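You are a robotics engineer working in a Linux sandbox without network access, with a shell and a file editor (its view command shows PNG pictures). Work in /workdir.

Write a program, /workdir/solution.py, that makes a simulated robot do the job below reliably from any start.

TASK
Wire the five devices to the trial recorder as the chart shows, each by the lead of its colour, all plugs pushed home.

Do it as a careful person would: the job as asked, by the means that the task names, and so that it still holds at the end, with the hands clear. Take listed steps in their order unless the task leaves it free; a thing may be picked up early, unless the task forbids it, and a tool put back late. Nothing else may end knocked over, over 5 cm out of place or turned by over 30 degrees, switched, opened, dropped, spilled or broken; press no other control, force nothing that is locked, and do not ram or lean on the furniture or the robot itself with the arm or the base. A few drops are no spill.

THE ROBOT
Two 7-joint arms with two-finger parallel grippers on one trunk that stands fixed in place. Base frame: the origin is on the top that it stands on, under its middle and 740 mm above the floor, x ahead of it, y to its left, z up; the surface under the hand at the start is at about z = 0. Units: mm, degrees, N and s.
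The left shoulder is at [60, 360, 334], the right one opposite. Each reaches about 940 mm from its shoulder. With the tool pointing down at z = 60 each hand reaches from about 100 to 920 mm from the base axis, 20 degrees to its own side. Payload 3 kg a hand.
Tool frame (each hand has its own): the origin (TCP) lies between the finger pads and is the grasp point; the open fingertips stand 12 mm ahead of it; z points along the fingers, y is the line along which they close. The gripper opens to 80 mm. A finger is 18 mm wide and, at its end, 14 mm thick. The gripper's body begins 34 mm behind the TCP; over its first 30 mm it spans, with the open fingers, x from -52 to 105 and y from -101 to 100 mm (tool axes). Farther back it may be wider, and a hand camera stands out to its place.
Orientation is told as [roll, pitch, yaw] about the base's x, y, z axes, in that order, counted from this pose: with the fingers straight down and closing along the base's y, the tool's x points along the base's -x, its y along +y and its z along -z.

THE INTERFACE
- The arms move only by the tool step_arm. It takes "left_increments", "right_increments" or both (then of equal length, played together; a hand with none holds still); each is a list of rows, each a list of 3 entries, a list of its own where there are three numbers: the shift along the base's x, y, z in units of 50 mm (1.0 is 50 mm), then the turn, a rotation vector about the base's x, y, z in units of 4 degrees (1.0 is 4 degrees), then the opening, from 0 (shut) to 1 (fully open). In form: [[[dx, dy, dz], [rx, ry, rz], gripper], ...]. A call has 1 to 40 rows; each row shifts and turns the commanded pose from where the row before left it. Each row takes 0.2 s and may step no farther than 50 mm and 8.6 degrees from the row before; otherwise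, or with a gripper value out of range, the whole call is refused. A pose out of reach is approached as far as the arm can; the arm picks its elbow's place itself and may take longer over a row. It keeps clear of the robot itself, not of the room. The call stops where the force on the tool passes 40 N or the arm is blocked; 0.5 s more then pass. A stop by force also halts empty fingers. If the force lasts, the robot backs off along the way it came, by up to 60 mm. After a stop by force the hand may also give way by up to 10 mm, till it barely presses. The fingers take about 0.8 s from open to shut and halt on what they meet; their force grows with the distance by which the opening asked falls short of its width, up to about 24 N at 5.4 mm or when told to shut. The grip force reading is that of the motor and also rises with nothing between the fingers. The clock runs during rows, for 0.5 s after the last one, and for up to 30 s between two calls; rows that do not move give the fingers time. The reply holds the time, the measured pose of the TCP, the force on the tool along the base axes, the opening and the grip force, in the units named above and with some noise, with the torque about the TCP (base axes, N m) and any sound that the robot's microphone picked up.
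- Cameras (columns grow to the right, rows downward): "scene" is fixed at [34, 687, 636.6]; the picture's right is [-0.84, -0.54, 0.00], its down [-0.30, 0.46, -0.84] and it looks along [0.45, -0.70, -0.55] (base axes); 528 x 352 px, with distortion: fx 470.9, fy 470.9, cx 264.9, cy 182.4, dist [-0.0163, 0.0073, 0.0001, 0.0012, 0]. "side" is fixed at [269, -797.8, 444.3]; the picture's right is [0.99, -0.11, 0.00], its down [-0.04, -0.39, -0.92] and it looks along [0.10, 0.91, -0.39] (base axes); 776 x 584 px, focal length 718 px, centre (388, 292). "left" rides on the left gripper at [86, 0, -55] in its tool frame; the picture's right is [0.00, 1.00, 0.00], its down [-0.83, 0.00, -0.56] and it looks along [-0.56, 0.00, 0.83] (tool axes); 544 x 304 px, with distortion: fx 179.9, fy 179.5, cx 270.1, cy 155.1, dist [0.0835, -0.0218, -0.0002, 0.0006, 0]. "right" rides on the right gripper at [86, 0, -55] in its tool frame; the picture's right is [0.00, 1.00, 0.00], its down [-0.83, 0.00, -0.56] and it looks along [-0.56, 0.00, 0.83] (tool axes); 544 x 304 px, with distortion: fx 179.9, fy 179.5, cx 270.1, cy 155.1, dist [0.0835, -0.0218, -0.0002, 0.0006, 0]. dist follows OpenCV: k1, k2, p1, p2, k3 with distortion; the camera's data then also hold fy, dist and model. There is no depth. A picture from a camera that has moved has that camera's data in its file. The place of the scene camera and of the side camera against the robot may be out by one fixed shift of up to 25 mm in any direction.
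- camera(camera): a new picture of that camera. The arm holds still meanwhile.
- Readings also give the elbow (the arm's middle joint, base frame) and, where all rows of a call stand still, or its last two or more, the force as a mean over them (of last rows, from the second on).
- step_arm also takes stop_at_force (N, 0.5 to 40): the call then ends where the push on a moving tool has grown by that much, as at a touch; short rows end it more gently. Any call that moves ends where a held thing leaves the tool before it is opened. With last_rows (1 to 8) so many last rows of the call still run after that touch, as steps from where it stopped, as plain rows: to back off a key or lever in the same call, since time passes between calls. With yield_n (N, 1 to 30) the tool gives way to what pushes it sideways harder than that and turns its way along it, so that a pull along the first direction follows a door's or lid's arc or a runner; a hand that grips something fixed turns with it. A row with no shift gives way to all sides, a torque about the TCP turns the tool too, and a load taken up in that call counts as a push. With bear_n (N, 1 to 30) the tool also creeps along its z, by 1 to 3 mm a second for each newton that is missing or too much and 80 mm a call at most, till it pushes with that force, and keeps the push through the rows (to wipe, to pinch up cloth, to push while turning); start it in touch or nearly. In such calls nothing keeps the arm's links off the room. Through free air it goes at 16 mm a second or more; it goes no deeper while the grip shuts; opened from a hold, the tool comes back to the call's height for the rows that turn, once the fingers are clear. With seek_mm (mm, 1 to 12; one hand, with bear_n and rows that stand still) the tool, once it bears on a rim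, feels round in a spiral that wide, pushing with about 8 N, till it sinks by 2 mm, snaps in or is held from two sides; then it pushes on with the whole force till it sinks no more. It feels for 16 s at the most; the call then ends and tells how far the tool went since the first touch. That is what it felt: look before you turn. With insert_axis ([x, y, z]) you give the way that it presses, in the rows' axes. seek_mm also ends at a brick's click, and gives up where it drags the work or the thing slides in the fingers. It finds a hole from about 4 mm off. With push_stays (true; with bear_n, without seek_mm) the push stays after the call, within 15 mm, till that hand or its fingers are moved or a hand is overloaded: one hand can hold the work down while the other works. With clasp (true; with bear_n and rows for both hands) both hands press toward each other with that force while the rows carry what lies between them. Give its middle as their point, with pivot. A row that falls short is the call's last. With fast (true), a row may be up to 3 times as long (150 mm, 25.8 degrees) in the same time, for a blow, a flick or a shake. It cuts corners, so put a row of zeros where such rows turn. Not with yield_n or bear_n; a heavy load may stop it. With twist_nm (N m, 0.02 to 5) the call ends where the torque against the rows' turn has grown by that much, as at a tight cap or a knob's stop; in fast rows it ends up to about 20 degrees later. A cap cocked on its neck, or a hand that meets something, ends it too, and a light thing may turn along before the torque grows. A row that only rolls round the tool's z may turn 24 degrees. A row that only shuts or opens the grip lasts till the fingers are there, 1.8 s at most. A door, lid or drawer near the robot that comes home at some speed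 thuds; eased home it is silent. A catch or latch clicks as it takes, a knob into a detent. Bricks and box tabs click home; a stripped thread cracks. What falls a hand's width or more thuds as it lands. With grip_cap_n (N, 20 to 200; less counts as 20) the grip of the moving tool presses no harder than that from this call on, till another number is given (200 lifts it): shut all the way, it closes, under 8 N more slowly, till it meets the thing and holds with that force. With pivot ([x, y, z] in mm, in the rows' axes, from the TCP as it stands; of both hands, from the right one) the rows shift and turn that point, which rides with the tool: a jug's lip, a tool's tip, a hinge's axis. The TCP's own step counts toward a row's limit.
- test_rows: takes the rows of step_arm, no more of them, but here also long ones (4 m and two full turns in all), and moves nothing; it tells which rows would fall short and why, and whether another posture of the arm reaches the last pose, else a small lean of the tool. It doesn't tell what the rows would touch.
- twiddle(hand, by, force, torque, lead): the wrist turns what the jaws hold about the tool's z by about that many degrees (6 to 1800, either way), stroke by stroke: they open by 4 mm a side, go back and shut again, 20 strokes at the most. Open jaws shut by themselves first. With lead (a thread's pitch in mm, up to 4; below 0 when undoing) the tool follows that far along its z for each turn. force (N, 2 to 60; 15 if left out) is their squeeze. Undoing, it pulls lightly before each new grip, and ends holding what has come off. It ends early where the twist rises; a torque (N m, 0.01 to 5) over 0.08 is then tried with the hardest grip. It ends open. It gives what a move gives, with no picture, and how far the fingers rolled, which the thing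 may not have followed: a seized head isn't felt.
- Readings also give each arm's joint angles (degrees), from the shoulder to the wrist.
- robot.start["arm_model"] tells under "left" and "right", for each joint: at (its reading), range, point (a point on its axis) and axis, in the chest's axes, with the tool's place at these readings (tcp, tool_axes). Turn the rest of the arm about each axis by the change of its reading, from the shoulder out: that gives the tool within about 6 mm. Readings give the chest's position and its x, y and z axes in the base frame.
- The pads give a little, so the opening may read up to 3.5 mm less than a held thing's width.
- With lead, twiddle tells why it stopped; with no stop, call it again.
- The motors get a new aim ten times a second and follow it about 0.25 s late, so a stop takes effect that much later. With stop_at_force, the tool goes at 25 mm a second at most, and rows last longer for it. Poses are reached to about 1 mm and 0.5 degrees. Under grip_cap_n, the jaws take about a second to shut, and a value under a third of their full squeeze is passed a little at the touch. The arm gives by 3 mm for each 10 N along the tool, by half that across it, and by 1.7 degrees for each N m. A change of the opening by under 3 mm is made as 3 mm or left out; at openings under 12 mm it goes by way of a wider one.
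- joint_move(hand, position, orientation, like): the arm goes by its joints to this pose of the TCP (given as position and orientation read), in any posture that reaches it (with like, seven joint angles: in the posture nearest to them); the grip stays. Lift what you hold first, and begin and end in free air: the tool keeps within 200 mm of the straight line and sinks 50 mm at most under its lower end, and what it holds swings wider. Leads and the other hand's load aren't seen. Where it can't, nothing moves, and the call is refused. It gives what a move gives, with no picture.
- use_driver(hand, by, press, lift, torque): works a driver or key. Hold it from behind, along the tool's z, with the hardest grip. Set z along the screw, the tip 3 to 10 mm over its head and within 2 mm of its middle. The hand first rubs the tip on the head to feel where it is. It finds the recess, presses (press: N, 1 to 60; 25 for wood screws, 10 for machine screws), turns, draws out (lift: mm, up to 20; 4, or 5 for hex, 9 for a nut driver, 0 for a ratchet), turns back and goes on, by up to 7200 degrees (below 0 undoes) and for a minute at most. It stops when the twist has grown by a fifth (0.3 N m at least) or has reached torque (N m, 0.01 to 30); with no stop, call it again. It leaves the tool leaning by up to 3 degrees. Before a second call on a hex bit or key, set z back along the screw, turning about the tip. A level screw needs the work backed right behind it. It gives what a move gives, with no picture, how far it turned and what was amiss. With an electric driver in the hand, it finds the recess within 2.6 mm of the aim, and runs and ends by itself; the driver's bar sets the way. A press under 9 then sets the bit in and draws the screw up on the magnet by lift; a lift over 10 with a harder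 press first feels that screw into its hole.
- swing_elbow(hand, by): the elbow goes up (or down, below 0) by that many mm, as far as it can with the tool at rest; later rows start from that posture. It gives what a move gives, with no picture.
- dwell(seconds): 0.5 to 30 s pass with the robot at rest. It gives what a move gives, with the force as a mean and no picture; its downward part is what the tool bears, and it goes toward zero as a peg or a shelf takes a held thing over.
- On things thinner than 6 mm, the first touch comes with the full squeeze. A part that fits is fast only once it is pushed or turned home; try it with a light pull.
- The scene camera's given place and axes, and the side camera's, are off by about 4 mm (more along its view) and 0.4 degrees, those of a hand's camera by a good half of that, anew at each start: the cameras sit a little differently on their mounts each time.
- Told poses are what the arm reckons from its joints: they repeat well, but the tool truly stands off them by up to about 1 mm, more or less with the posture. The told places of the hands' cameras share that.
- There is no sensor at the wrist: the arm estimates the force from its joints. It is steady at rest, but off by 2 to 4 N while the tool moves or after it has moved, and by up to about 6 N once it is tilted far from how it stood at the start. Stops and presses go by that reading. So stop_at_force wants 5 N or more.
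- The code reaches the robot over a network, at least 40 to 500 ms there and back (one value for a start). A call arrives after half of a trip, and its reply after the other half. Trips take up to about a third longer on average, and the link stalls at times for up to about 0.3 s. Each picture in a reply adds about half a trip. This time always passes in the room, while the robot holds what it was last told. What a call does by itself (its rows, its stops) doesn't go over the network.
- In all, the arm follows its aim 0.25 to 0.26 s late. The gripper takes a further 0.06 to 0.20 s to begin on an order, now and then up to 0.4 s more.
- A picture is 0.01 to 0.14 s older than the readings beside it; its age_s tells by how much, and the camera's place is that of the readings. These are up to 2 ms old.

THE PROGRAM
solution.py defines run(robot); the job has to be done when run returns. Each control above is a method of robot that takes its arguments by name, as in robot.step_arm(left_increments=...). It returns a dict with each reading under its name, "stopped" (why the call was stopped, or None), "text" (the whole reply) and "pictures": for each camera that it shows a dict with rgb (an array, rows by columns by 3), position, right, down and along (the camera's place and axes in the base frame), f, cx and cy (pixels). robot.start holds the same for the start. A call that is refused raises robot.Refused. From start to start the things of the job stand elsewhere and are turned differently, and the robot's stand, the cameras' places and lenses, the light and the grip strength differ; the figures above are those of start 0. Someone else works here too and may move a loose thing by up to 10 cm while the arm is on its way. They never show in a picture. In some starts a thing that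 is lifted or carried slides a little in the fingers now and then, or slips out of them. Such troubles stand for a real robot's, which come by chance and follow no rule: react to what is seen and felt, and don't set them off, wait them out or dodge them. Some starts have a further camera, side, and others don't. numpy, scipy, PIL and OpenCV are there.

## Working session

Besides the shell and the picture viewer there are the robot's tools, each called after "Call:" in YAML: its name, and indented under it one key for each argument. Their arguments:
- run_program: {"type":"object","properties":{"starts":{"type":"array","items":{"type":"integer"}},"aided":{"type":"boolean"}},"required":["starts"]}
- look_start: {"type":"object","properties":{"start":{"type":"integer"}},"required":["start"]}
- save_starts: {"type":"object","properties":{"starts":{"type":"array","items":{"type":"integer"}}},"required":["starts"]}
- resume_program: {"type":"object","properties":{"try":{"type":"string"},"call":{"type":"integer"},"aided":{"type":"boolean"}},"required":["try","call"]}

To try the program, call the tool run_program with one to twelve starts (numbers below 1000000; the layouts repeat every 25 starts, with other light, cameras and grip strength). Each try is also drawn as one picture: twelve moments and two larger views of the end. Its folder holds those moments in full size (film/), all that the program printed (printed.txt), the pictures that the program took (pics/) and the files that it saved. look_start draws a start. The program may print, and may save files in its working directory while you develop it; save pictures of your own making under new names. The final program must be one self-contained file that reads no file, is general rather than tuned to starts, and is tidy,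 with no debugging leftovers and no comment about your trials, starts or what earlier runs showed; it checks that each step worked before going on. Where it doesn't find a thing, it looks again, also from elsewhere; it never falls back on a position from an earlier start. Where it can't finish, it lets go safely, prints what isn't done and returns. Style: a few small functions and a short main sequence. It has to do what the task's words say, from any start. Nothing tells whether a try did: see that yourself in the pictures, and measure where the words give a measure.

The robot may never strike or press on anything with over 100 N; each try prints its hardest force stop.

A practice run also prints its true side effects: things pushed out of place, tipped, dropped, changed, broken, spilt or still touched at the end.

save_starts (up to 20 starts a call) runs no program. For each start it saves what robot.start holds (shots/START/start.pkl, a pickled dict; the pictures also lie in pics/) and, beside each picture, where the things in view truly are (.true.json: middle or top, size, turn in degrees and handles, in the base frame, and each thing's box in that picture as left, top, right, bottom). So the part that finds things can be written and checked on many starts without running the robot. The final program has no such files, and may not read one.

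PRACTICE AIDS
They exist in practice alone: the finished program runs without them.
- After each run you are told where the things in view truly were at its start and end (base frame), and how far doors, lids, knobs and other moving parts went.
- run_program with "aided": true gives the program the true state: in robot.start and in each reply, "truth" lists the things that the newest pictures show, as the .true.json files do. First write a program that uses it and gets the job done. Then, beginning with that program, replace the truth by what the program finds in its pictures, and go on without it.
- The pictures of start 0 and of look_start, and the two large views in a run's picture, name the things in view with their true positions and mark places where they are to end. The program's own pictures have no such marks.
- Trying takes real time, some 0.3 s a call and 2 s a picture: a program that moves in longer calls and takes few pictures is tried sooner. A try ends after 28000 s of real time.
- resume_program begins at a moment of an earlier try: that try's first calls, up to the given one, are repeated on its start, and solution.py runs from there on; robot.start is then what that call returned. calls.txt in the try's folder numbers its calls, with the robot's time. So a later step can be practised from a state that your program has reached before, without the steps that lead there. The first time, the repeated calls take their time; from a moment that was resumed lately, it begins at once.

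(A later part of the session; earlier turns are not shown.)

View /workdir/runs/052_start421/film.png

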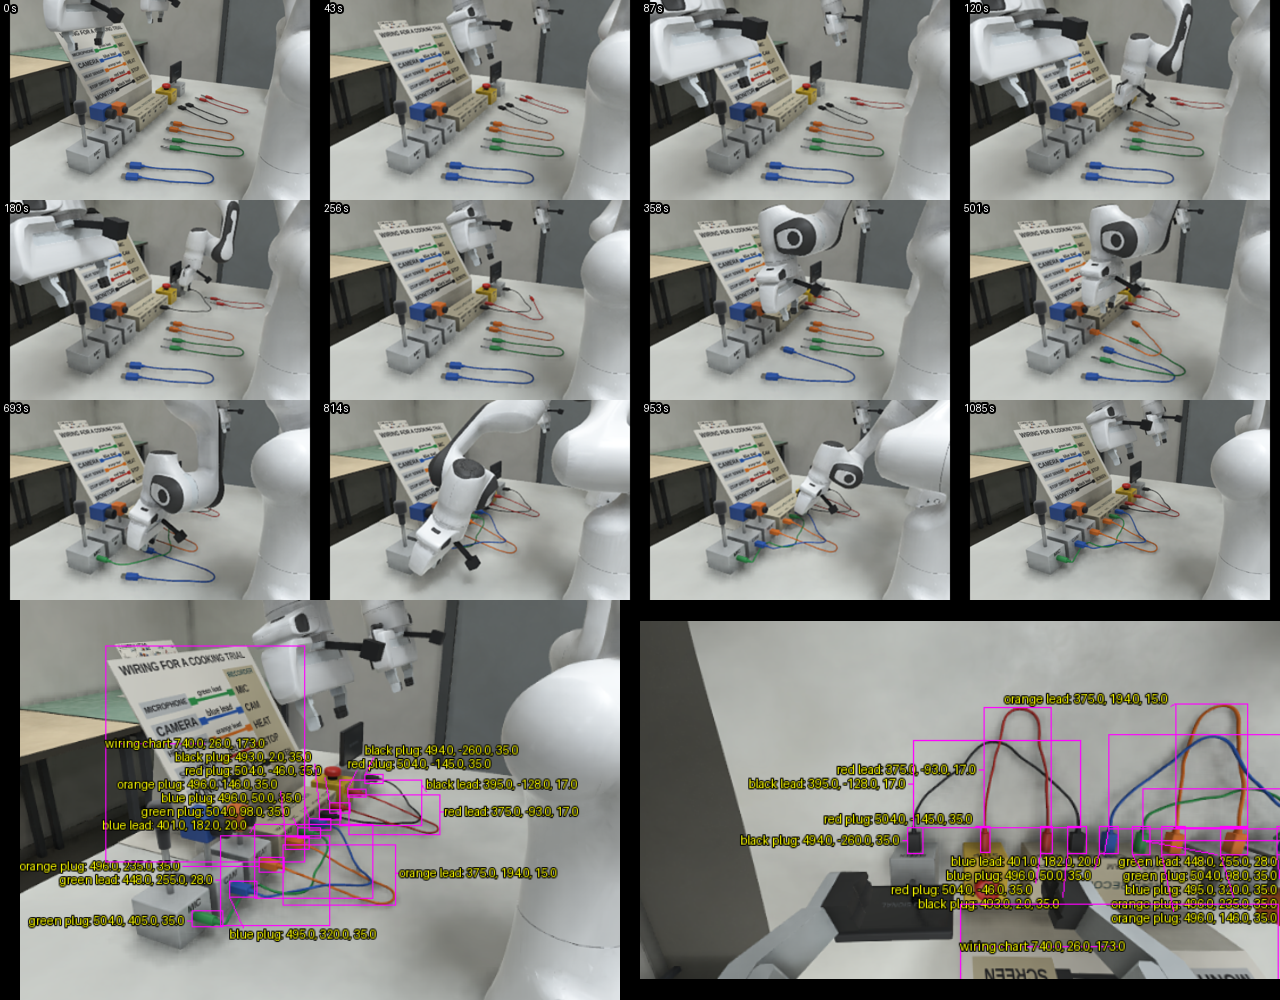

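Call:
run_program:
  starts: [400,401,403,406,407,408,409,410,411,414,418,420]

```text
start 400: the program ran to its end; ended at 1096 s after 492 calls; force stops 0; side effects: none; picture: runs/053_start400/film.png
truly, at the start (base frame, mm): green lead middle [236.0, 91.0, 3.0]; green plug middle [354.0, 154.0, 7.0], turned -71.0 degrees; green plug middle [368.0, 109.0, 8.0], turned -72.0 degrees; blue lead middle [336.0, 249.0, 3.0]; blue plug middle [461.0, 263.0, 7.0], turned -94.0 degrees; blue plug middle [457.0, 216.0, 7.0], turned -94.0 degrees; orange lead middle [350.0, 111.0, 3.0]; orange plug middle [474.0, 121.0, 7.0], turned -96.0 degrees; orange plug middle [470.0, 73.0, 7.0], turned -97.0 degrees; red lead middle [286.0, -201.0, 3.0]; red plug middle [409.0, -256.0, 8.0], turned -124.0 degrees; red plug middle [381.0, -296.0, 8.0], turned -124.0 degrees; black lead middle [356.0, -114.0, 3.0]; black plug middle [475.0, -148.0, 6.0], turned -117.0 degrees; black plug middle [453.0, -190.0, 6.0], turned -117.0 degrees; wiring chart middle [737.0, 15.0, 173.0], turned -89.0 degrees
truly, at the end (base frame, mm): green lead middle [410.0, 201.0, 19.0]; green plug middle [504.0, 355.0, 35.0], turned -90.0 degrees; green plug middle [504.0, 48.0, 35.0], turned -90.0 degrees; blue lead middle [407.0, 148.0, 13.0]; blue plug middle [495.0, 270.0, 35.0], turned -90.0 degrees; blue plug middle [495.0, 0.0, 35.0], turned -90.0 degrees; orange lead middle [405.0, 173.0, 19.0]; orange plug middle [496.0, 185.0, 35.0], turned -90.0 degrees; orange plug middle [495.0, 96.0, 35.0], turned -90.0 degrees; red lead middle [375.0, -143.0, 16.0]; red plug middle [504.0, -96.0, 35.0], turned -91.0 degrees; red plug middle [504.0, -195.0, 35.0],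 turned -91.0 degrees; black lead middle [395.0, -179.0, 18.0]; black plug middle [493.0, -48.0, 35.0], turned -90.0 degrees; black plug middle [493.0, -310.0, 35.0], turned -90.0 degrees; wiring chart middle [737.0, 15.0, 173.0], turned -89.0 degrees

start 401: the program ran to its end; ended at 937 s after 409 calls; force stops 0; side effects: none; picture: runs/053_start401/film.png
truly, at the start (base frame, mm): green lead middle [312.0, 156.0, 3.0]; green plug middle [427.0, 226.0, 8.0], turned -69.0 degrees; green plug middle [444.0, 181.0, 8.0], turned -69.0 degrees; blue lead middle [216.0, 221.0, 3.0]; blue plug middle [303.0, 312.0, 7.0], turned -55.0 degrees; blue plug middle [331.0, 273.0, 7.0], turned -55.0 degrees; orange lead middle [293.0, 21.0, 3.0]; orange plug middle [378.0, 112.0, 7.0], turned -53.0 degrees; orange plug middle [407.0, 74.0, 7.0], turned -56.0 degrees; red lead middle [333.0, -102.0, 3.0]; red plug middle [465.0, -124.0, 8.0], turned -107.0 degrees; red plug middle [449.0, -168.0, 8.0], turned -109.0 degrees; black lead middle [219.0, -46.0, 5.0]; black plug middle [345.0, -56.0, 6.0], turned -106.0 degrees; black plug middle [327.0, -103.0, 6.0], turned -104.0 degrees; wiring chart middle [733.0, -17.0, 173.0], turned -89.0 degrees
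truly, at the end (base frame, mm): green lead middle [408.0, 252.0, 16.0]; green plug middle [504.0, 405.0, 35.0], turned -89.0 degrees; green plug middle [504.0, 98.0, 35.0], turned -91.0 degrees; blue lead middle [396.0, 185.0, 22.0]; blue plug middle [496.0, 320.0, 35.0], turned -90.0 degrees; blue plug middle [495.0, 50.0, 35.0], turned -90.0 degrees; orange lead middle [375.0, 190.0, 16.0]; orange plug middle [495.0, 235.0, 35.0], turned -90.0 degrees; orange plug middle [495.0, 146.0, 35.0], turned -90.0 degrees; red lead middle [375.0, -90.0, 15.0]; red plug middle [504.0, -46.0, 35.0], turned -91.0 degrees; red plug middle [504.0, -145.0, 35.0], turned -91.0 degrees; black lead middle [394.0, -128.0, 20.0]; black plug middle [493.0, 2.0, 35.0], turned -90.0 degrees; black plug middle [493.0, -260.0, 35.0], turned -90.0 degrees; wiring chart middle [733.0, -17.0, 173.0], turned -89.0 degrees

start 403: the program ran to its end; ended at 999 s after 407 calls; force stops 0; side effects: none; picture: runs/053_start403/film.png
truly, at the start (base frame, mm): green lead middle [302.0, 149.0, 3.0]; green plug middle [430.0, 114.0, 8.0], turned -115.0 degrees; green plug middle [411.0, 71.0, 8.0], turned -115.0 degrees; blue lead middle [203.0, 192.0, 4.0]; blue plug middle [319.0, 250.0, 7.0], turned -74.0 degrees; blue plug middle [325.0, 199.0, 7.0], turned -73.0 degrees; orange lead middle [328.0, -55.0, 3.0]; orange plug middle [434.0, 8.0, 7.0], turned -66.0 degrees; orange plug middle [453.0, -36.0, 7.0], turned -67.0 degrees; red lead middle [322.0, -211.0, 3.0]; red plug middle [452.0, -176.0, 8.0], turned -86.0 degrees; red plug middle [455.0, -224.0, 8.0], turned -86.0 degrees; black lead middle [237.0, -163.0, 3.0]; black plug middle [339.0, -93.0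, 6.0], turned -66.0 degrees; black plug middle [358.0, -137.0, 6.0], turned -68.0 degrees; wiring chart middle [735.0, 73.0, 173.0], turned -91.0 degrees
truly, at the end (base frame, mm): green lead middle [408.0, 202.0, 17.0]; green plug middle [504.0, 355.0, 35.0], turned -90.0 degrees; green plug middle [504.0, 48.0, 35.0], turned -90.0 degrees; blue lead middle [399.0, 134.0, 22.0]; blue plug middle [496.0, 270.0, 35.0], turned -90.0 degrees; blue plug middle [495.0, 0.0, 35.0], turned -90.0 degrees; orange lead middle [375.0, 145.0, 16.0]; orange plug middle [496.0, 185.0, 35.0], turned -90.0 degrees; orange plug middle [496.0, 96.0, 35.0], turned -90.0 degrees; red lead middle [375.0, -142.0, 15.0]; red plug middle [504.0, -96.0, 35.0], turned -90.0 degrees; red plug middle [504.0, -195.0, 35.0], turned -89.0 degrees; black lead middle [394.0, -179.0, 21.0]; black plug middle [493.0, -48.0, 35.0], turned -89.0 degrees; black plug middle [493.0, -310.0, 35.0], turned -90.0 degrees; wiring chart middle [735.0, 73.0, 173.0], turned -91.0 degrees

start 406: the program ran to its end; ended at 914 s after 401 calls; force stops 0; side effects: none; picture: runs/053_start406/film.png
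truly, at the start (base frame, mm): green lead middle [186.0, 42.0, 3.0]; green plug middle [320.0, 55.0, 8.0], turned -95.0 degrees; green plug middle [315.0, 7.0, 8.0], turned -95.0 degrees; blue lead middle [349.0, 118.0, 3.0]; blue plug middle [451.0, 191.0, 7.0], turned -65.0 degrees; blue plug middle [471.0, 147.0, 7.0], turned -65.0 degrees; orange lead middle [311.0, 34.0, 5.0]; orange plug middle [432.0, 12.0, 7.0], turned -113.0 degrees; orange plug middle [413.0, -32.0, 7.0], turned -113.0 degrees; red lead middle [194.0, -212.0, 6.0]; red plug middle [327.0, -212.0, 8.0], turned -100.0 degrees; red plug middle [315.0, -272.0, 7.0], turned -115.0 degrees; black lead middle [268.0, -182.0, 3.0]; black plug middle [363.0, -106.0, 6.0], turned -67.0 degrees; black plug middle [391.0, -150.0, 6.0], turned -65.0 degrees; wiring chart middle [726.0, 17.0, 173.0], turned -89.0 degrees
truly, at the end (base frame, mm): green lead middle [407.0, 200.0, 22.0]; green plug middle [504.0, 355.0, 35.0], turned -90.0 degrees; green plug middle [504.0, 48.0, 35.0], turned -91.0 degrees; blue lead middle [396.0, 135.0, 18.0]; blue plug middle [496.0, 270.0, 35.0], turned -90.0 degrees; blue plug middle [496.0, 0.0, 35.0], turned -90.0 degrees; orange lead middle [376.0, 144.0, 15.0]; orange plug middle [496.0, 185.0, 35.0], turned -90.0 degrees; orange plug middle [495.0, 96.0, 35.0], turned -90.0 degrees; red lead middle [375.0, -142.0, 17.0]; red plug middle [504.0, -96.0, 35.0], turned -90.0 degrees; red plug middle [504.0, -195.0, 35.0], turned -90.0 degrees; black lead middle [415.0, -169.0, 20.0]; black plug middle [493.0, -48.0, 35.0], turned -90.0 degrees; black plug middle [494.0, -310.0, 35.0], turned -90.0 degrees; wiring chart middle [726.0, 17.0, 173.0], turned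 -89.0 degrees

start 407: the program ran to its end; ended at 897 s after 401 calls; force stops 0; side effects: none; picture: runs/053_start407/film.png
truly, at the start (base frame, mm): green lead middle [261.0, 107.0, 3.0]; green plug middle [383.0, 163.0, 8.0], turned -76.0 degrees; green plug middle [394.0, 116.0, 8.0], turned -76.0 degrees; blue lead middle [338.0, 194.0, 3.0]; blue plug middle [440.0, 266.0, 7.0], turned -66.0 degrees; blue plug middle [460.0, 223.0, 7.0], turned -66.0 degrees; orange lead middle [255.0, -26.0, 3.0]; orange plug middle [378.0, -1.0, 7.0], turned -89.0 degrees; orange plug middle [379.0, -49.0, 7.0], turned -89.0 degrees; red lead middle [261.0, -292.0, 3.0]; red plug middle [390.0, -257.0, 8.0], turned -85.0 degrees; red plug middle [394.0, -305.0, 8.0], turned -85.0 degrees; black lead middle [320.0, -216.0, 3.0]; black plug middle [431.0, -162.0, 6.0], turned -74.0 degrees; black plug middle [444.0, -208.0, 6.0], turned -74.0 degrees; wiring chart middle [732.0, 52.0, 173.0], turned -88.0 degrees
truly, at the end (base frame, mm): green lead middle [407.0, 197.0, 19.0]; green plug middle [504.0, 355.0, 35.0], turned -90.0 degrees; green plug middle [504.0, 48.0, 35.0], turned -91.0 degrees; blue lead middle [404.0, 143.0, 17.0]; blue plug middle [495.0, 270.0, 35.0], turned -90.0 degrees; blue plug middle [495.0, 0.0, 35.0], turned -90.0 degrees; orange lead middle [374.0, 142.0, 17.0]; orange plug middle [495.0, 185.0, 35.0], turned -90.0 degrees; orange plug middle [495.0, 96.0, 35.0], turned -90.0 degrees; red lead middle [374.0, -145.0, 16.0]; red plug middle [504.0, -96.0, 35.0], turned -91.0 degrees; red plug middle [504.0, -195.0, 35.0], turned -90.0 degrees; black lead middle [395.0, -179.0, 17.0]; black plug middle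 [493.0, -48.0, 34.0], turned -90.0 degrees; black plug middle [493.0, -310.0, 35.0], turned -90.0 degrees; wiring chart middle [732.0, 52.0, 173.0], turned -88.0 degrees

start 408: the program ran to its end; ended at 1119 s after 467 calls; force stops 0; side effects: none; picture: runs/053_start408/film.png
truly, at the start (base frame, mm): green lead middle [220.0, 155.0, 3.0]; green plug middle [352.0, 141.0, 8.0], turned -105.0 degrees; green plug middle [340.0, 96.0, 8.0], turned -105.0 degrees; blue lead middle [252.0, 213.0, 4.0]; blue plug middle [342.0, 301.0, 7.0], turned -57.0 degrees; blue plug middle [368.0, 261.0, 7.0], turned -57.0 degrees; orange lead middle [348.0, 52.0, 3.0]; orange plug middle [473.0, 55.0, 7.0], turned -100.0 degrees; orange plug middle [465.0, 8.0, 7.0], turned -100.0 degrees; red lead middle [245.0, -357.0, 3.0]; red plug middle [335.0, -258.0, 8.0], turned -53.0 degrees; red plug middle [364.0, -296.0, 8.0], turned -53.0 degrees; black lead middle [265.0, -95.0, 3.0]; black plug middle [388.0, -78.0, 6.0], turned -93.0 degrees; black plug middle [385.0, -126.0, 6.0], turned -94.0 degrees; wiring chart middle [727.0, 93.0, 173.0], turned -91.0 degrees
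truly, at the end (base frame, mm): green lead middle [419.0, 196.0, 21.0]; green plug middle [504.0, 355.0, 35.0], turned -89.0 degrees; green plug middle [504.0, 48.0, 35.0], turned -90.0 degrees; blue lead middle [410.0, 119.0, 23.0]; blue plug middle [495.0, 0.0, 34.0], turned -90.0 degrees; blue plug middle [496.0, 270.0, 35.0], turned -90.0 degrees; orange lead middle [376.0, 141.0, 17.0]; orange plug middle [495.0, 185.0, 35.0], turned -91.0 degrees; orange plug middle [495.0, 96.0, 35.0], turned -90.0 degrees; red lead middle [374.0, -145.0, 16.0]; red plug middle [504.0, -96.0, 35.0], turned -91.0 degrees; red plug middle [504.0, -195.0, 35.0], turned -90.0 degrees; black lead middle [395.0, -178.0, 16.0]; black plug middle [493.0, -48.0, 35.0], turned -90.0 degrees; black plug middle [493.0, -310.0, 34.0], turned -90.0 degrees; wiring chart middle [727.0, 93.0, 173.0], turned -91.0 degrees

start 409: the program ran to its end; ended at 1254 s after 489 calls; force stops 0; side effects: none; picture: runs/053_start409/film.png
truly, at the start (base frame, mm): green lead middle [244.0, 206.0, 4.0]; green plug middle [366.0, 150.0, 8.0], turned -126.0 degrees; green plug middle [336.0, 110.0, 8.0], turned -124.0 degrees; blue lead middle [340.0, 367.0, 3.0]; blue plug middle [458.0, 327.0, 7.0], turned -120.0 degrees; blue plug middle [434.0, 285.0, 7.0], turned -120.0 degrees; orange lead middle [332.0, 116.0, 3.0]; orange plug middle [457.0, 117.0, 7.0], turned -101.0 degrees; orange plug middle [448.0, 69.0, 7.0], turned -101.0 degrees; red lead middle [339.0, -254.0, 3.0]; red plug middle [459.0, -313.0, 8.0], turned -127.0 degrees; red plug middle [430.0, -352.0, 8.0], turned -127.0 degrees; black lead middle [331.0, -112.0, 3.0]; black plug middle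 [454.0, -121.0, 6.0], turned -105.0 degrees; black plug middle [441.0, -167.0, 6.0], turned -105.0 degrees; wiring chart middle [729.0, 41.0, 173.0], turned -90.0 degrees
truly, at the end (base frame, mm): green lead middle [406.0, 200.0, 22.0]; green plug middle [504.0, 355.0, 35.0], turned -90.0 degrees; green plug middle [504.0, 48.0, 35.0], turned -90.0 degrees; blue lead middle [396.0, 135.0, 19.0]; blue plug middle [496.0, 270.0, 35.0], turned -90.0 degrees; blue plug middle [495.0, 0.0, 35.0], turned -90.0 degrees; orange lead middle [375.0, 139.0, 14.0]; orange plug middle [495.0, 185.0, 35.0], turned -90.0 degrees; orange plug middle [496.0, 96.0, 35.0], turned -90.0 degrees; red lead middle [375.0, -144.0, 15.0]; red plug middle [504.0, -96.0, 35.0], turned -91.0 degrees; red plug middle [504.0, -195.0, 35.0], turned -90.0 degrees; black lead middle [394.0, -179.0, 16.0]; black plug middle [493.0, -48.0, 34.0], turned -90.0 degrees; black plug middle [493.0, -310.0, 34.0], turned -90.0 degrees; wiring chart middle [729.0, 41.0, 173.0], turned -90.0 degrees

start 410: the program ran to its end; ended at 1037 s after 460 calls; force stops 0; side effects: none; picture: runs/053_start410/film.png
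truly, at the start (base frame, mm): green lead middle [298.0, 185.0, 3.0]; green plug middle [430.0, 193.0, 8.0], turned -93.0 degrees; green plug middle [427.0, 145.0, 8.0], turned -98.0 degrees; blue lead middle [221.0, 230.0, 4.0]; blue plug middle [328.0, 296.0, 7.0], turned -66.0 degrees; blue plug middle [340.0, 263.0, 7.0], turned -66.0 degrees; orange lead middle [268.0, -69.0, 3.0]; orange plug middle [372.0, 1.0, 7.0], turned -67.0 degrees; orange plug middle [390.0, -44.0, 7.0], turned -68.0 degrees; red lead middle [326.0, -272.0, 3.0]; red plug middle [455.0, -237.0, 8.0], turned -85.0 degrees; red plug middle [459.0, -285.0, 8.0], turned -85.0 degrees; black lead middle [215.0, -126.0, 3.0]; black plug middle [335.0, -99.0, 7.0], turned -87.0 degrees; black plug middle [338.0, -145.0, 6.0], turned -87.0 degrees; wiring chart middle [736.0, 17.0, 173.0], turned -90.0 degrees
truly, at the end (base frame, mm): green lead middle [409.0, 202.0, 16.0]; green plug middle [504.0, 355.0, 35.0], turned -90.0 degrees; green plug middle [504.0, 48.0, 35.0], turned -90.0 degrees; blue lead middle [396.0, 134.0, 20.0]; blue plug middle [495.0, 270.0, 35.0], turned -90.0 degrees; blue plug middle [495.0, 0.0, 35.0], turned -90.0 degrees; orange lead middle [381.0, 116.0, 15.0]; orange plug middle [495.0, 185.0, 35.0], turned -90.0 degrees; orange plug middle [496.0, 96.0, 35.0], turned -90.0 degrees; red lead middle [375.0, -143.0, 16.0]; red plug middle [504.0, -96.0, 35.0], turned -90.0 degrees; red plug middle [504.0, -195.0, 35.0], turned -90.0 degrees; black lead middle [395.0, -175.0, 17.0]; black plug middle [493.0, -48.0, 35.0], turned -90.0 degrees; black plug middle [493.0, -310.0, 35.0], turned -90.0 degrees; wiring chart middle [736.0, 17.0, 173.0], turned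 -90.0 degrees

start 411: the program ran to its end; ended at 1190 s after 528 calls; force stops 0; side effects: none; picture: runs/053_start411/film.png
truly, at the start (base frame, mm): green lead middle [312.0, 266.0, 4.0]; green plug middle [440.0, 247.0, 8.0], turned -114.0 degrees; green plug middle [430.0, 192.0, 8.0], turned -110.0 degrees; blue lead middle [358.0, 273.0, 4.0]; blue plug middle [455.0, 351.0, 7.0], turned -60.0 degrees; blue plug middle [478.0, 309.0, 7.0], turned -61.0 degrees; orange lead middle [305.0, 53.0, 3.0]; orange plug middle [413.0, 114.0, 7.0], turned -71.0 degrees; orange plug middle [430.0, 69.0, 7.0], turned -71.0 degrees; red lead middle [342.0, -169.0, 3.0]; red plug middle [469.0, -212.0, 8.0], turned -119.0 degrees; red plug middle [445.0, -254.0, 8.0], turned -119.0 degrees; black lead middle [243.0, -26.0, 3.0]; black plug middle [366.0, -11.0, 6.0], turned -93.0 degrees; black plug middle [362.0, -59.0, 6.0], turned -96.0 degrees; wiring chart middle [729.0, 43.0, 173.0], turned -91.0 degrees
truly, at the end (base frame, mm): green lead middle [430.0, 246.0, 19.0]; green plug middle [504.0, 405.0, 35.0], turned -90.0 degrees; green plug middle [504.0, 98.0, 35.0], turned -90.0 degrees; blue lead middle [398.0, 183.0, 20.0]; blue plug middle [495.0, 320.0, 35.0], turned -89.0 degrees; blue plug middle [496.0, 50.0, 35.0], turned -90.0 degrees; orange lead middle [375.0, 191.0, 15.0]; orange plug middle [496.0, 235.0, 35.0], turned -90.0 degrees; orange plug middle [495.0, 146.0, 35.0], turned -90.0 degrees; red lead middle [375.0, -93.0, 16.0]; red plug middle [504.0, -46.0, 35.0], turned -90.0 degrees; red plug middle [504.0, -145.0, 35.0], turned -90.0 degrees; black lead middle [395.0, -128.0, 18.0]; black plug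 middle [493.0, 2.0, 35.0], turned -90.0 degrees; black plug middle [493.0, -260.0, 35.0], turned -90.0 degrees; wiring chart middle [729.0, 43.0, 173.0], turned -91.0 degrees

start 414: the program ran to its end; ended at 1429 s after 584 calls; force stops 1, the hardest at 46 N; side effects: none; picture: runs/053_start414/film.png
truly, at the start (base frame, mm): green lead middle [311.0, 153.0, 3.0]; green plug middle [436.0, 201.0, 8.0], turned -79.0 degrees; green plug middle [444.0, 154.0, 8.0], turned -79.0 degrees; blue lead middle [310.0, 254.0, 3.0]; blue plug middle [403.0, 338.0, 7.0], turned -59.0 degrees; blue plug middle [428.0, 297.0, 7.0], turned -59.0 degrees; orange lead middle [343.0, -58.0, 3.0]; orange plug middle [454.0, -6.0, 7.0], turned -70.0 degrees; orange plug middle [470.0, -51.0, 7.0], turned -70.0 degrees; red lead middle [332.0, -245.0, 4.0]; red plug middle [458.0, -285.0, 7.0], turned -117.0 degrees; red plug middle [440.0, -327.0, 7.0], turned -122.0 degrees; black lead middle [282.0, -160.0, 3.0]; black plug middle [383.0, -88.0, 6.0], turned -65.0 degrees; black plug middle [401.0, -132.0, 6.0], turned -69.0 degrees; wiring chart middle [730.0, -77.0, 173.0], turned -90.0 degrees
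truly, at the end (base frame, mm): green lead middle [410.0, 198.0, 16.0]; green plug middle [504.0, 355.0, 35.0], turned -90.0 degrees; green plug middle [504.0, 48.0, 35.0], turned -90.0 degrees; blue lead middle [397.0, 137.0, 19.0]; blue plug middle [495.0, 270.0, 35.0], turned -90.0 degrees; blue plug middle [496.0, 0.0, 35.0], turned -90.0 degrees; orange lead middle [389.0, 154.0, 15.0]; orange plug middle [496.0, 185.0, 35.0], turned -90.0 degrees; orange plug middle [495.0, 96.0, 35.0], turned -90.0 degrees; red lead middle [374.0, -145.0, 17.0]; red plug middle [504.0, -96.0, 35.0], turned -89.0 degrees; red plug middle [504.0, -195.0, 35.0], turned -89.0 degrees; black lead middle [395.0, -178.0, 18.0]; black plug middle [494.0, -48.0, 35.0], turned -90.0 degrees; black plug middle [493.0, -310.0, 35.0], turned -90.0 degrees; wiring chart middle [730.0, -77.0, 173.0], turned -90.0 degrees

start 418: the program ran to its end; ended at 1021 s after 470 calls; force stops 0; side effects: none; picture: runs/053_start418/film.png
truly, at the start (base frame, mm): green lead middle [281.0, 179.0, 4.0]; green plug middle [413.0, 201.0, 7.0], turned -91.0 degrees; green plug middle [411.0, 153.0, 7.0], turned -93.0 degrees; blue lead middle [362.0, 282.0, 3.0]; blue plug middle [463.0, 357.0, 7.0], turned -65.0 degrees; blue plug middle [483.0, 314.0, 7.0], turned -64.0 degrees; orange lead middle [344.0, 103.0, 4.0]; orange plug middle [463.0, 63.0, 7.0], turned -115.0 degrees; orange plug middle [440.0, 21.0, 7.0], turned -121.0 degrees; red lead middle [288.0, -208.0, 4.0]; red plug middle [408.0, -264.0, 8.0], turned -128.0 degrees; red plug middle [382.0, -305.0, 8.0], turned -125.0 degrees; black lead middle [329.0, -229.0, 3.0]; black plug middle [420.0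, -147.0, 6.0], turned -60.0 degrees; black plug middle [446.0, -189.0, 6.0], turned -60.0 degrees; wiring chart middle [733.0, 0.0, 173.0], turned -90.0 degrees
truly, at the end (base frame, mm): green lead middle [408.0, 203.0, 20.0]; green plug middle [504.0, 355.0, 35.0], turned -90.0 degrees; green plug middle [503.0, 48.0, 35.0], turned -91.0 degrees; blue lead middle [396.0, 134.0, 20.0]; blue plug middle [495.0, 270.0, 35.0], turned -90.0 degrees; blue plug middle [496.0, 0.0, 35.0], turned -90.0 degrees; orange lead middle [375.0, 141.0, 13.0]; orange plug middle [495.0, 185.0, 35.0], turned -90.0 degrees; orange plug middle [495.0, 96.0, 35.0], turned -90.0 degrees; red lead middle [375.0, -143.0, 16.0]; red plug middle [504.0, -96.0, 35.0], turned -91.0 degrees; red plug middle [504.0, -195.0, 35.0], turned -90.0 degrees; black lead middle [395.0, -179.0, 18.0]; black plug middle [493.0, -48.0, 35.0], turned -90.0 degrees; black plug middle [493.0, -310.0, 35.0], turned -90.0 degrees; wiring chart middle [733.0, 0.0, 173.0], turned -90.0 degrees

start 420: the program ran to its end; ended at 1580 s after 688 calls; force stops 1, the hardest at 47 N; side effects: none; picture: runs/053_start420/film.png
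truly, at the start (base frame, mm): green lead middle [309.0, 170.0, 3.0]; green plug middle [442.0, 165.0, 8.0], turned -103.0 degrees; green plug middle [432.0, 118.0, 8.0], turned -103.0 degrees; blue lead middle [268.0, 357.0, 3.0]; blue plug middle [384.0, 308.0, 7.0], turned -124.0 degrees; blue plug middle [357.0, 268.0, 7.0], turned -124.0 degrees; orange lead middle [251.0, 41.0, 4.0]; orange plug middle [377.0, 52.0, 7.0], turned -96.0 degrees; orange plug middle [369.0, -2.0, 7.0], turned -99.0 degrees; red lead middle [224.0, -202.0, 3.0]; red plug middle [354.0, -234.0, 8.0], turned -114.0 degrees; red plug middle [335.0, -278.0, 8.0], turned -114.0 degrees; black lead middle [366.0, -7.0, 3.0]; black plug middle [481.0, -54.0, 6.0], turned -124.0 degrees; black plug middle [452.0, -93.0, 6.0], turned -122.0 degrees; wiring chart middle [736.0, 32.0, 173.0], turned -88.0 degrees
truly, at the end (base frame, mm): green lead middle [423.0, 184.0, 23.0]; green plug middle [504.0, 355.0, 35.0], turned -90.0 degrees; green plug middle [504.0, 48.0, 35.0], turned -90.0 degrees; blue lead middle [407.0, 142.0, 24.0]; blue plug middle [496.0, 270.0, 35.0], turned -90.0 degrees; blue plug middle [495.0, 0.0, 35.0], turned -90.0 degrees; orange lead middle [385.0, 176.0, 19.0]; orange plug middle [496.0, 185.0, 35.0], turned -90.0 degrees; orange plug middle [496.0, 96.0, 35.0], turned -90.0 degrees; red lead middle [375.0, -142.0, 16.0]; red plug middle [504.0, -96.0, 35.0], turned -89.0 degrees; red plug middle [504.0, -195.0, 35.0], turned -91.0 degrees; black lead middle [395.0, -179.0, 18.0]; black plug middle [493.0, -48.0, 35.0], turned -90.0 degrees; black plug middle [494.0, -310.0, 35.0], turned -90.0 degrees; wiring chart middle [736.0, 32.0, 173.0], turned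 -88.0 degrees
```

Call:
run_program:
  starts: [423,424]

```text
start 423: the program ran to its end; ended at 1191 s after 440 calls; force stops 0; side effects: none; picture: runs/054_start423/film.png
truly, at the start (base frame, mm): green lead middle [313.0, 90.0, 3.0]; green plug middle [427.0, 160.0, 8.0], turned -69.0 degrees; green plug middle [445.0, 116.0, 8.0], turned -69.0 degrees; blue lead middle [349.0, 302.0, 3.0]; blue plug middle [469.0, 264.0, 7.0], turned -118.0 degrees; blue plug middle [447.0, 222.0, 7.0], turned -118.0 degrees; orange lead middle [321.0, -59.0, 3.0]; orange plug middle [443.0, -30.0, 7.0], turned -88.0 degrees; orange plug middle [445.0, -78.0, 7.0], turned -88.0 degrees; red lead middle [269.0, -334.0, 3.0]; red plug middle [384.0, -266.0, 8.0], turned -70.0 degrees; red plug middle [401.0, -311.0, 8.0], turned -70.0 degrees; black lead middle [301.0, -139.0, 3.0]; black plug middle [424.0, -132.0, 6.0], turned -98.0 degrees; black plug middle [418.0, -179.0, 6.0], turned -98.0 degrees; wiring chart middle [731.0, 10.0, 173.0], turned -88.0 degrees
truly, at the end (base frame, mm): green lead middle [406.0, 205.0, 19.0]; green plug middle [504.0, 355.0, 35.0], turned -91.0 degrees; green plug middle [503.0, 48.0, 35.0], turned -90.0 degrees; blue lead middle [396.0, 138.0, 19.0]; blue plug middle [495.0, 270.0, 35.0], turned -90.0 degrees; blue plug middle [496.0, 0.0, 35.0], turned -90.0 degrees; orange lead middle [375.0, 137.0, 15.0]; orange plug middle [495.0, 185.0, 35.0], turned -90.0 degrees; orange plug middle [495.0, 96.0, 35.0], turned -90.0 degrees; red lead middle [375.0, -145.0, 16.0]; red plug middle [504.0, -96.0, 35.0], turned -91.0 degrees; red plug middle [504.0, -195.0, 35.0], turned -90.0 degrees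; black lead middle [394.0, -178.0, 21.0]; black plug middle [494.0, -48.0, 35.0], turned -90.0 degrees; black plug middle [494.0, -310.0, 35.0], turned -90.0 degrees; wiring chart middle [731.0, 10.0, 173.0], turned -88.0 degrees

start 424: the program ran to its end; ended at 1205 s after 453 calls; force stops 0; side effects: none; picture: runs/054_start424/film.png
truly, at the start (base frame, mm): green lead middle [272.0, 152.0, 3.0]; green plug middle [392.0, 211.0, 8.0], turned -74.0 degrees; green plug middle [405.0, 165.0, 8.0], turned -74.0 degrees; blue lead middle [281.0, 265.0, 3.0]; blue plug middle [392.0, 324.0, 7.0], turned -72.0 degrees; blue plug middle [406.0, 279.0, 7.0], turned -73.0 degrees; orange lead middle [309.0, 68.0, 3.0]; orange plug middle [433.0, 83.0, 7.0], turned -94.0 degrees; orange plug middle [430.0, 35.0, 7.0], turned -94.0 degrees; red lead middle [200.0, -185.0, 3.0]; red plug middle [332.0, -208.0, 8.0], turned -110.0 degrees; red plug middle [315.0, -254.0, 8.0], turned -110.0 degrees; black lead middle [337.0, -61.0, 3.0]; black plug middle [460.0, -73.0, 6.0], turned -107.0 degrees; black plug middle [446.0, -119.0, 6.0], turned -107.0 degrees; wiring chart middle [737.0, 14.0, 173.0], turned -92.0 degrees
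truly, at the end (base frame, mm): green lead middle [406.0, 202.0, 23.0]; green plug middle [504.0, 355.0, 35.0], turned -90.0 degrees; green plug middle [504.0, 48.0, 35.0], turned -90.0 degrees; blue lead middle [396.0, 135.0, 20.0]; blue plug middle [496.0, 270.0, 35.0], turned -90.0 degrees; blue plug middle [496.0, 0.0, 35.0], turned -90.0 degrees; orange lead middle [375.0, 137.0, 14.0]; orange plug middle [496.0, 185.0, 35.0], turned -90.0 degrees; orange plug middle [495.0, 96.0, 35.0], turned -90.0 degrees; red lead middle [375.0, -143.0, 16.0]; red plug middle [504.0, -96.0, 35.0], turned -91.0 degrees; red plug middle [504.0, -195.0, 35.0], turned -90.0 degrees; black lead middle [395.0, -179.0, 18.0]; black plug middle [494.0, -48.0, 35.0], turned -90.0 degrees; black plug middle [493.0, -310.0, 35.0], turned -90.0 degrees; wiring chart middle [737.0, 14.0, 173.0], turned -92.0 degrees
```

View /workdir/runs/053_start420/film.png

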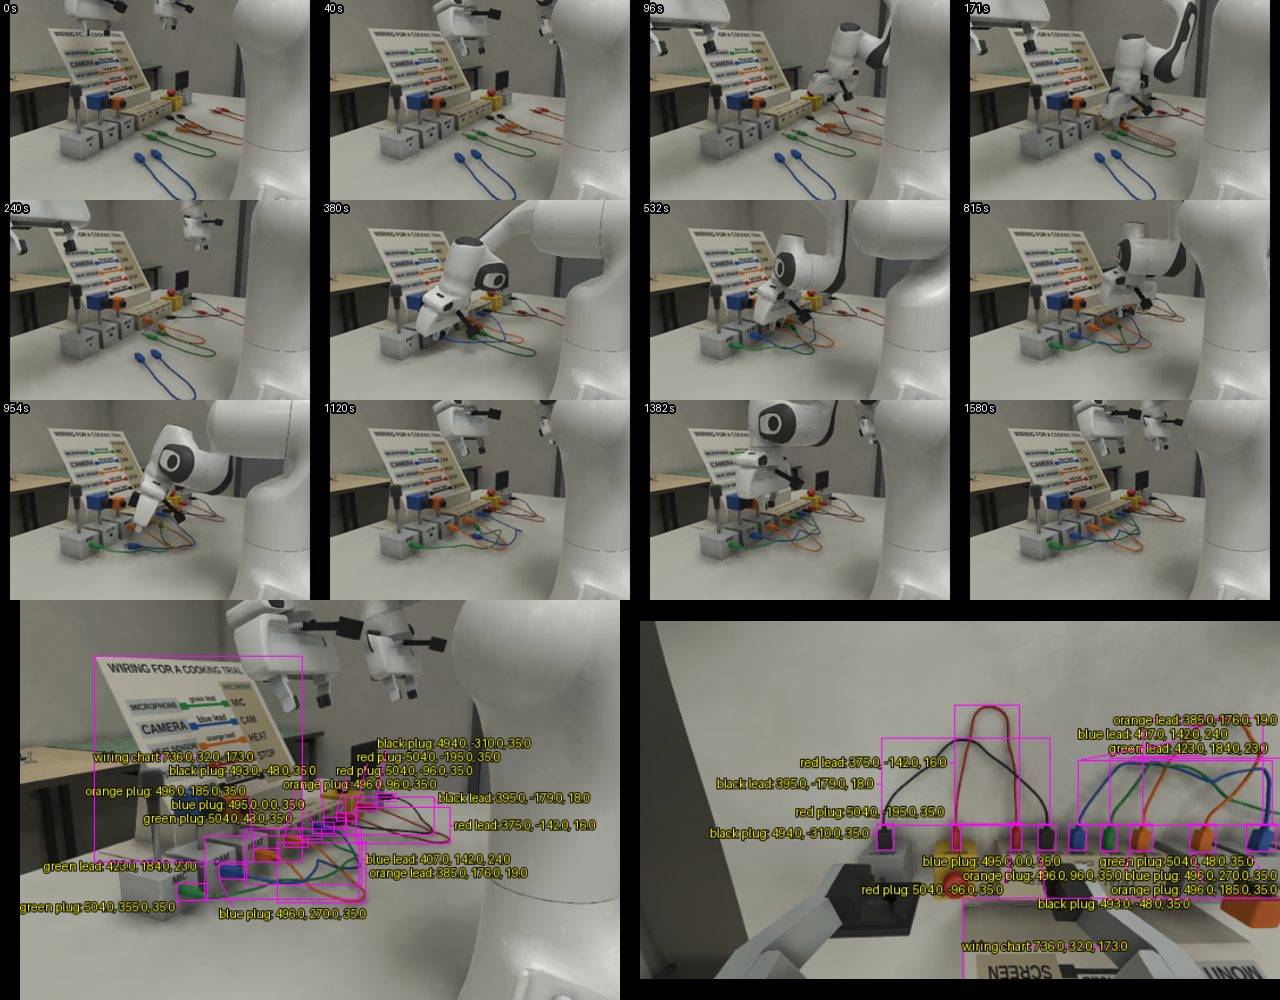

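View /workdir/runs/053_start414/film.png

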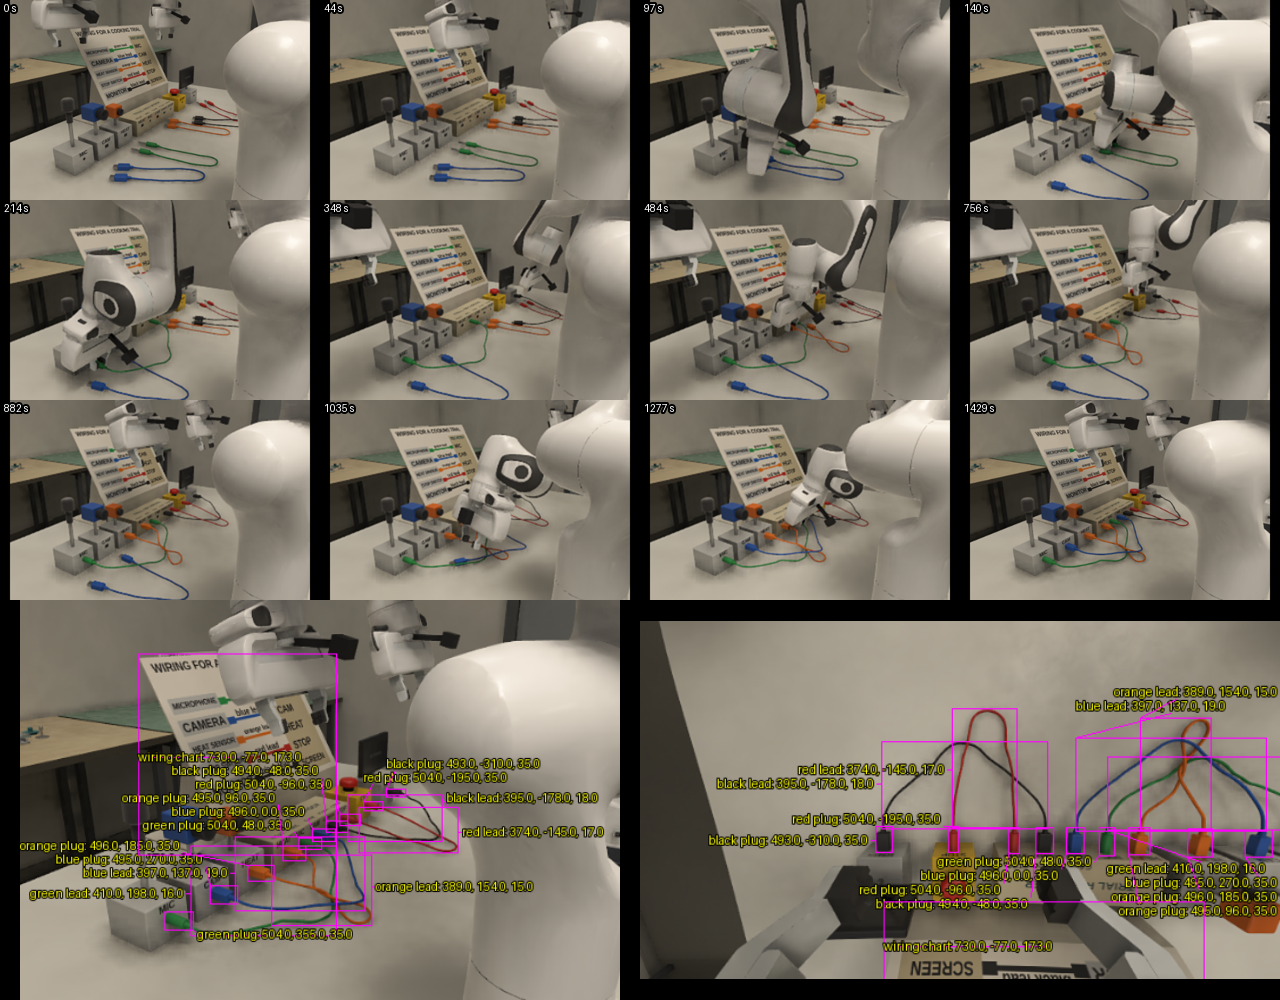

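```bash
cd /workdir; for d in runs/05[234]_*; do echo "$d: $(cat $d/printed.txt | wc -c) $(cmp -s $d/solution.py solution.py && echo same)"; done; cut -d' ' -f4- runs/053_start420/calls.txt | sort | uniq -c; cut -d' ' -f4- runs/053_start414/calls.txt | sort | uniq -c
```

```text
runs/052_start127: 0 same
runs/052_start402: 0 same
runs/052_start404: 0 same
runs/052_start405: 0 same
runs/052_start412: 0 same
runs/052_start413: 0 same
runs/052_start415: 0 same
runs/052_start416: 0 same
runs/052_start417: 0 same
runs/052_start419: 0 same
runs/052_start421: 0 same
runs/052_start422: 0 same
runs/053_start400: 0 same
runs/053_start401: 0 same
runs/053_start403: 0 same
runs/053_start406: 0 same
runs/053_start407: 0 same
runs/053_start408: 0 same
runs/053_start409: 0 same
runs/053_start410: 0 same
runs/053_start411: 0 same
runs/053_start414: 0 same
runs/053_start418: 0 same
runs/053_start420: 0 same
runs/054_start423: 0 same
runs/054_start424: 0 same
     88 camera
      4 joint_move
    592 step_arm
      4 swing_elbow
     79 camera
      9 joint_move
    487 step_arm
      9 swing_elbow
```

```bash
cd /workdir && ls runs/053_start420/film | tr '\n' ' '; ls runs/053_start420/pics | wc -l; python - <<'E'
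import glob,cv2,numpy as np,re
fs=sorted(glob.glob('runs/053_start420/pics/*left*.png'))
print(len(fs),[f.split('/')[-1] for f in fs])
ims=[]
for f in fs[12:]:
    im=cv2.imread(f)[::-1,::-1].copy(); im=cv2.resize(im[60:,70:480],(300,179)); cv2.putText(im,f.split('/')[-1][:4],(3,14),0,.5,(0,0,255),1); ims.append(im)
while len(ims)%6: ims.append(np.zeros_like(ims[0]))
cv2.imwrite('v/a.png',np.vstack([np.hstack(ims[i:i+6]) for i in range(0,len(ims),6)]))
E
```

```text
00_0s.png 01_40s.png 02_96s.png 03_171s.png 04_240s.png 05_380s.png 06_532s.png 07_815s.png 08_954s.png 09_1120s.png 10_1382s.png 11_1580s.png 184
49 ['000_left.png', '004_left.png', '006_left.png', '008_left.png', '011_left.png', '026_left.png', '031_left.png', '047_left.png', '074_left.png', '104_left.png', '120_left.png', '145_left.png', '169_left.png', '173_left.png', '195_left.png', '199_left.png', '220_left.png', '233_left.png', '237_left.png', '258_left.png', '283_left.png', '287_left.png', '309_left.png', '324_left.png', '337_left.png', '357_left.png', '362_left.png', '379_left.png', '384_left.png', '394_left.png', '416_left.png', '420_left.png', '432_left.png', '436_left.png', '447_left.png', '452_left.png', '469_left.png', '473_left.png', '484_left.png', '503_left.png', '507_left.png', '518_left.png', '556_left.png', '560_left.png', '577_left.png', '590_left.png', '594_left.png', '614_left.png', '747_left.png']
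```

View /workdir/v/a.png

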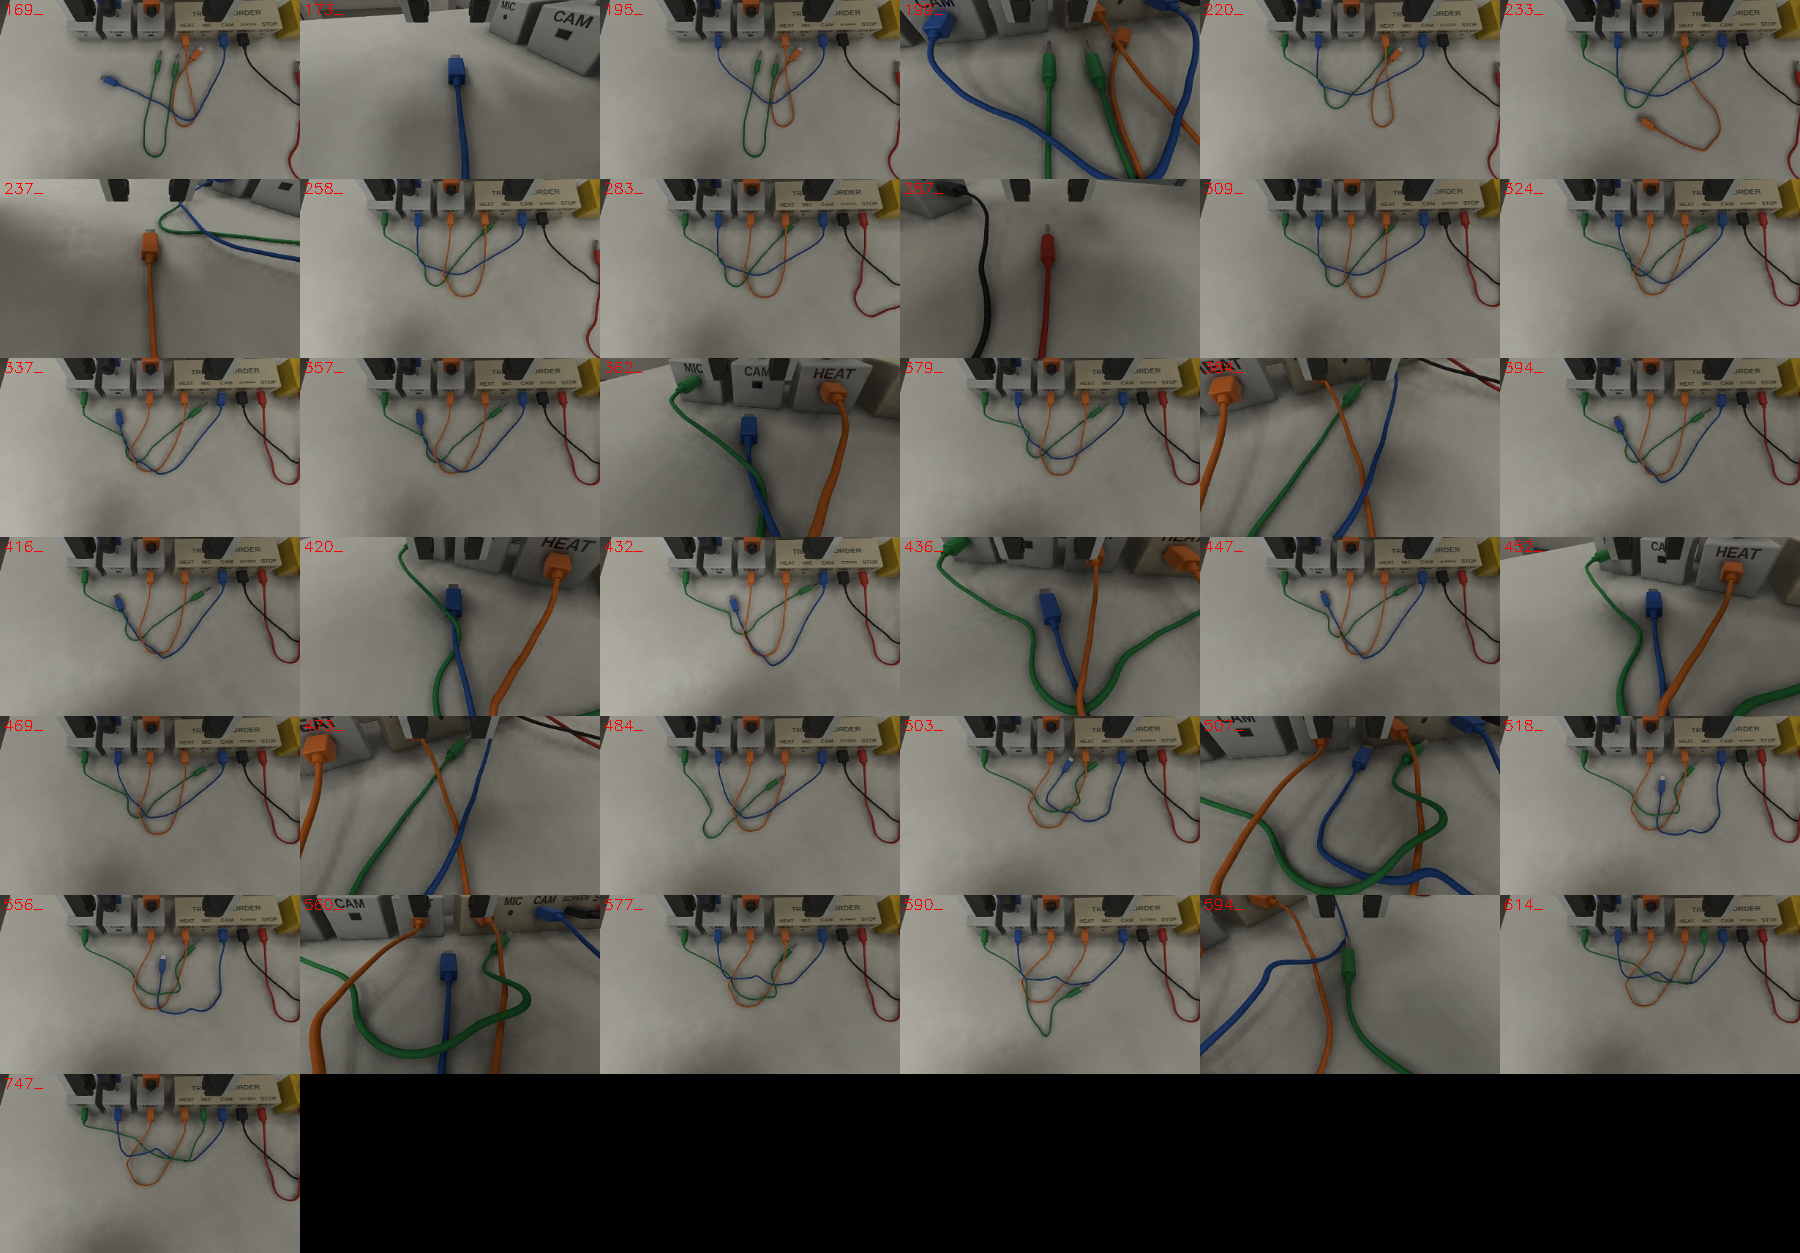

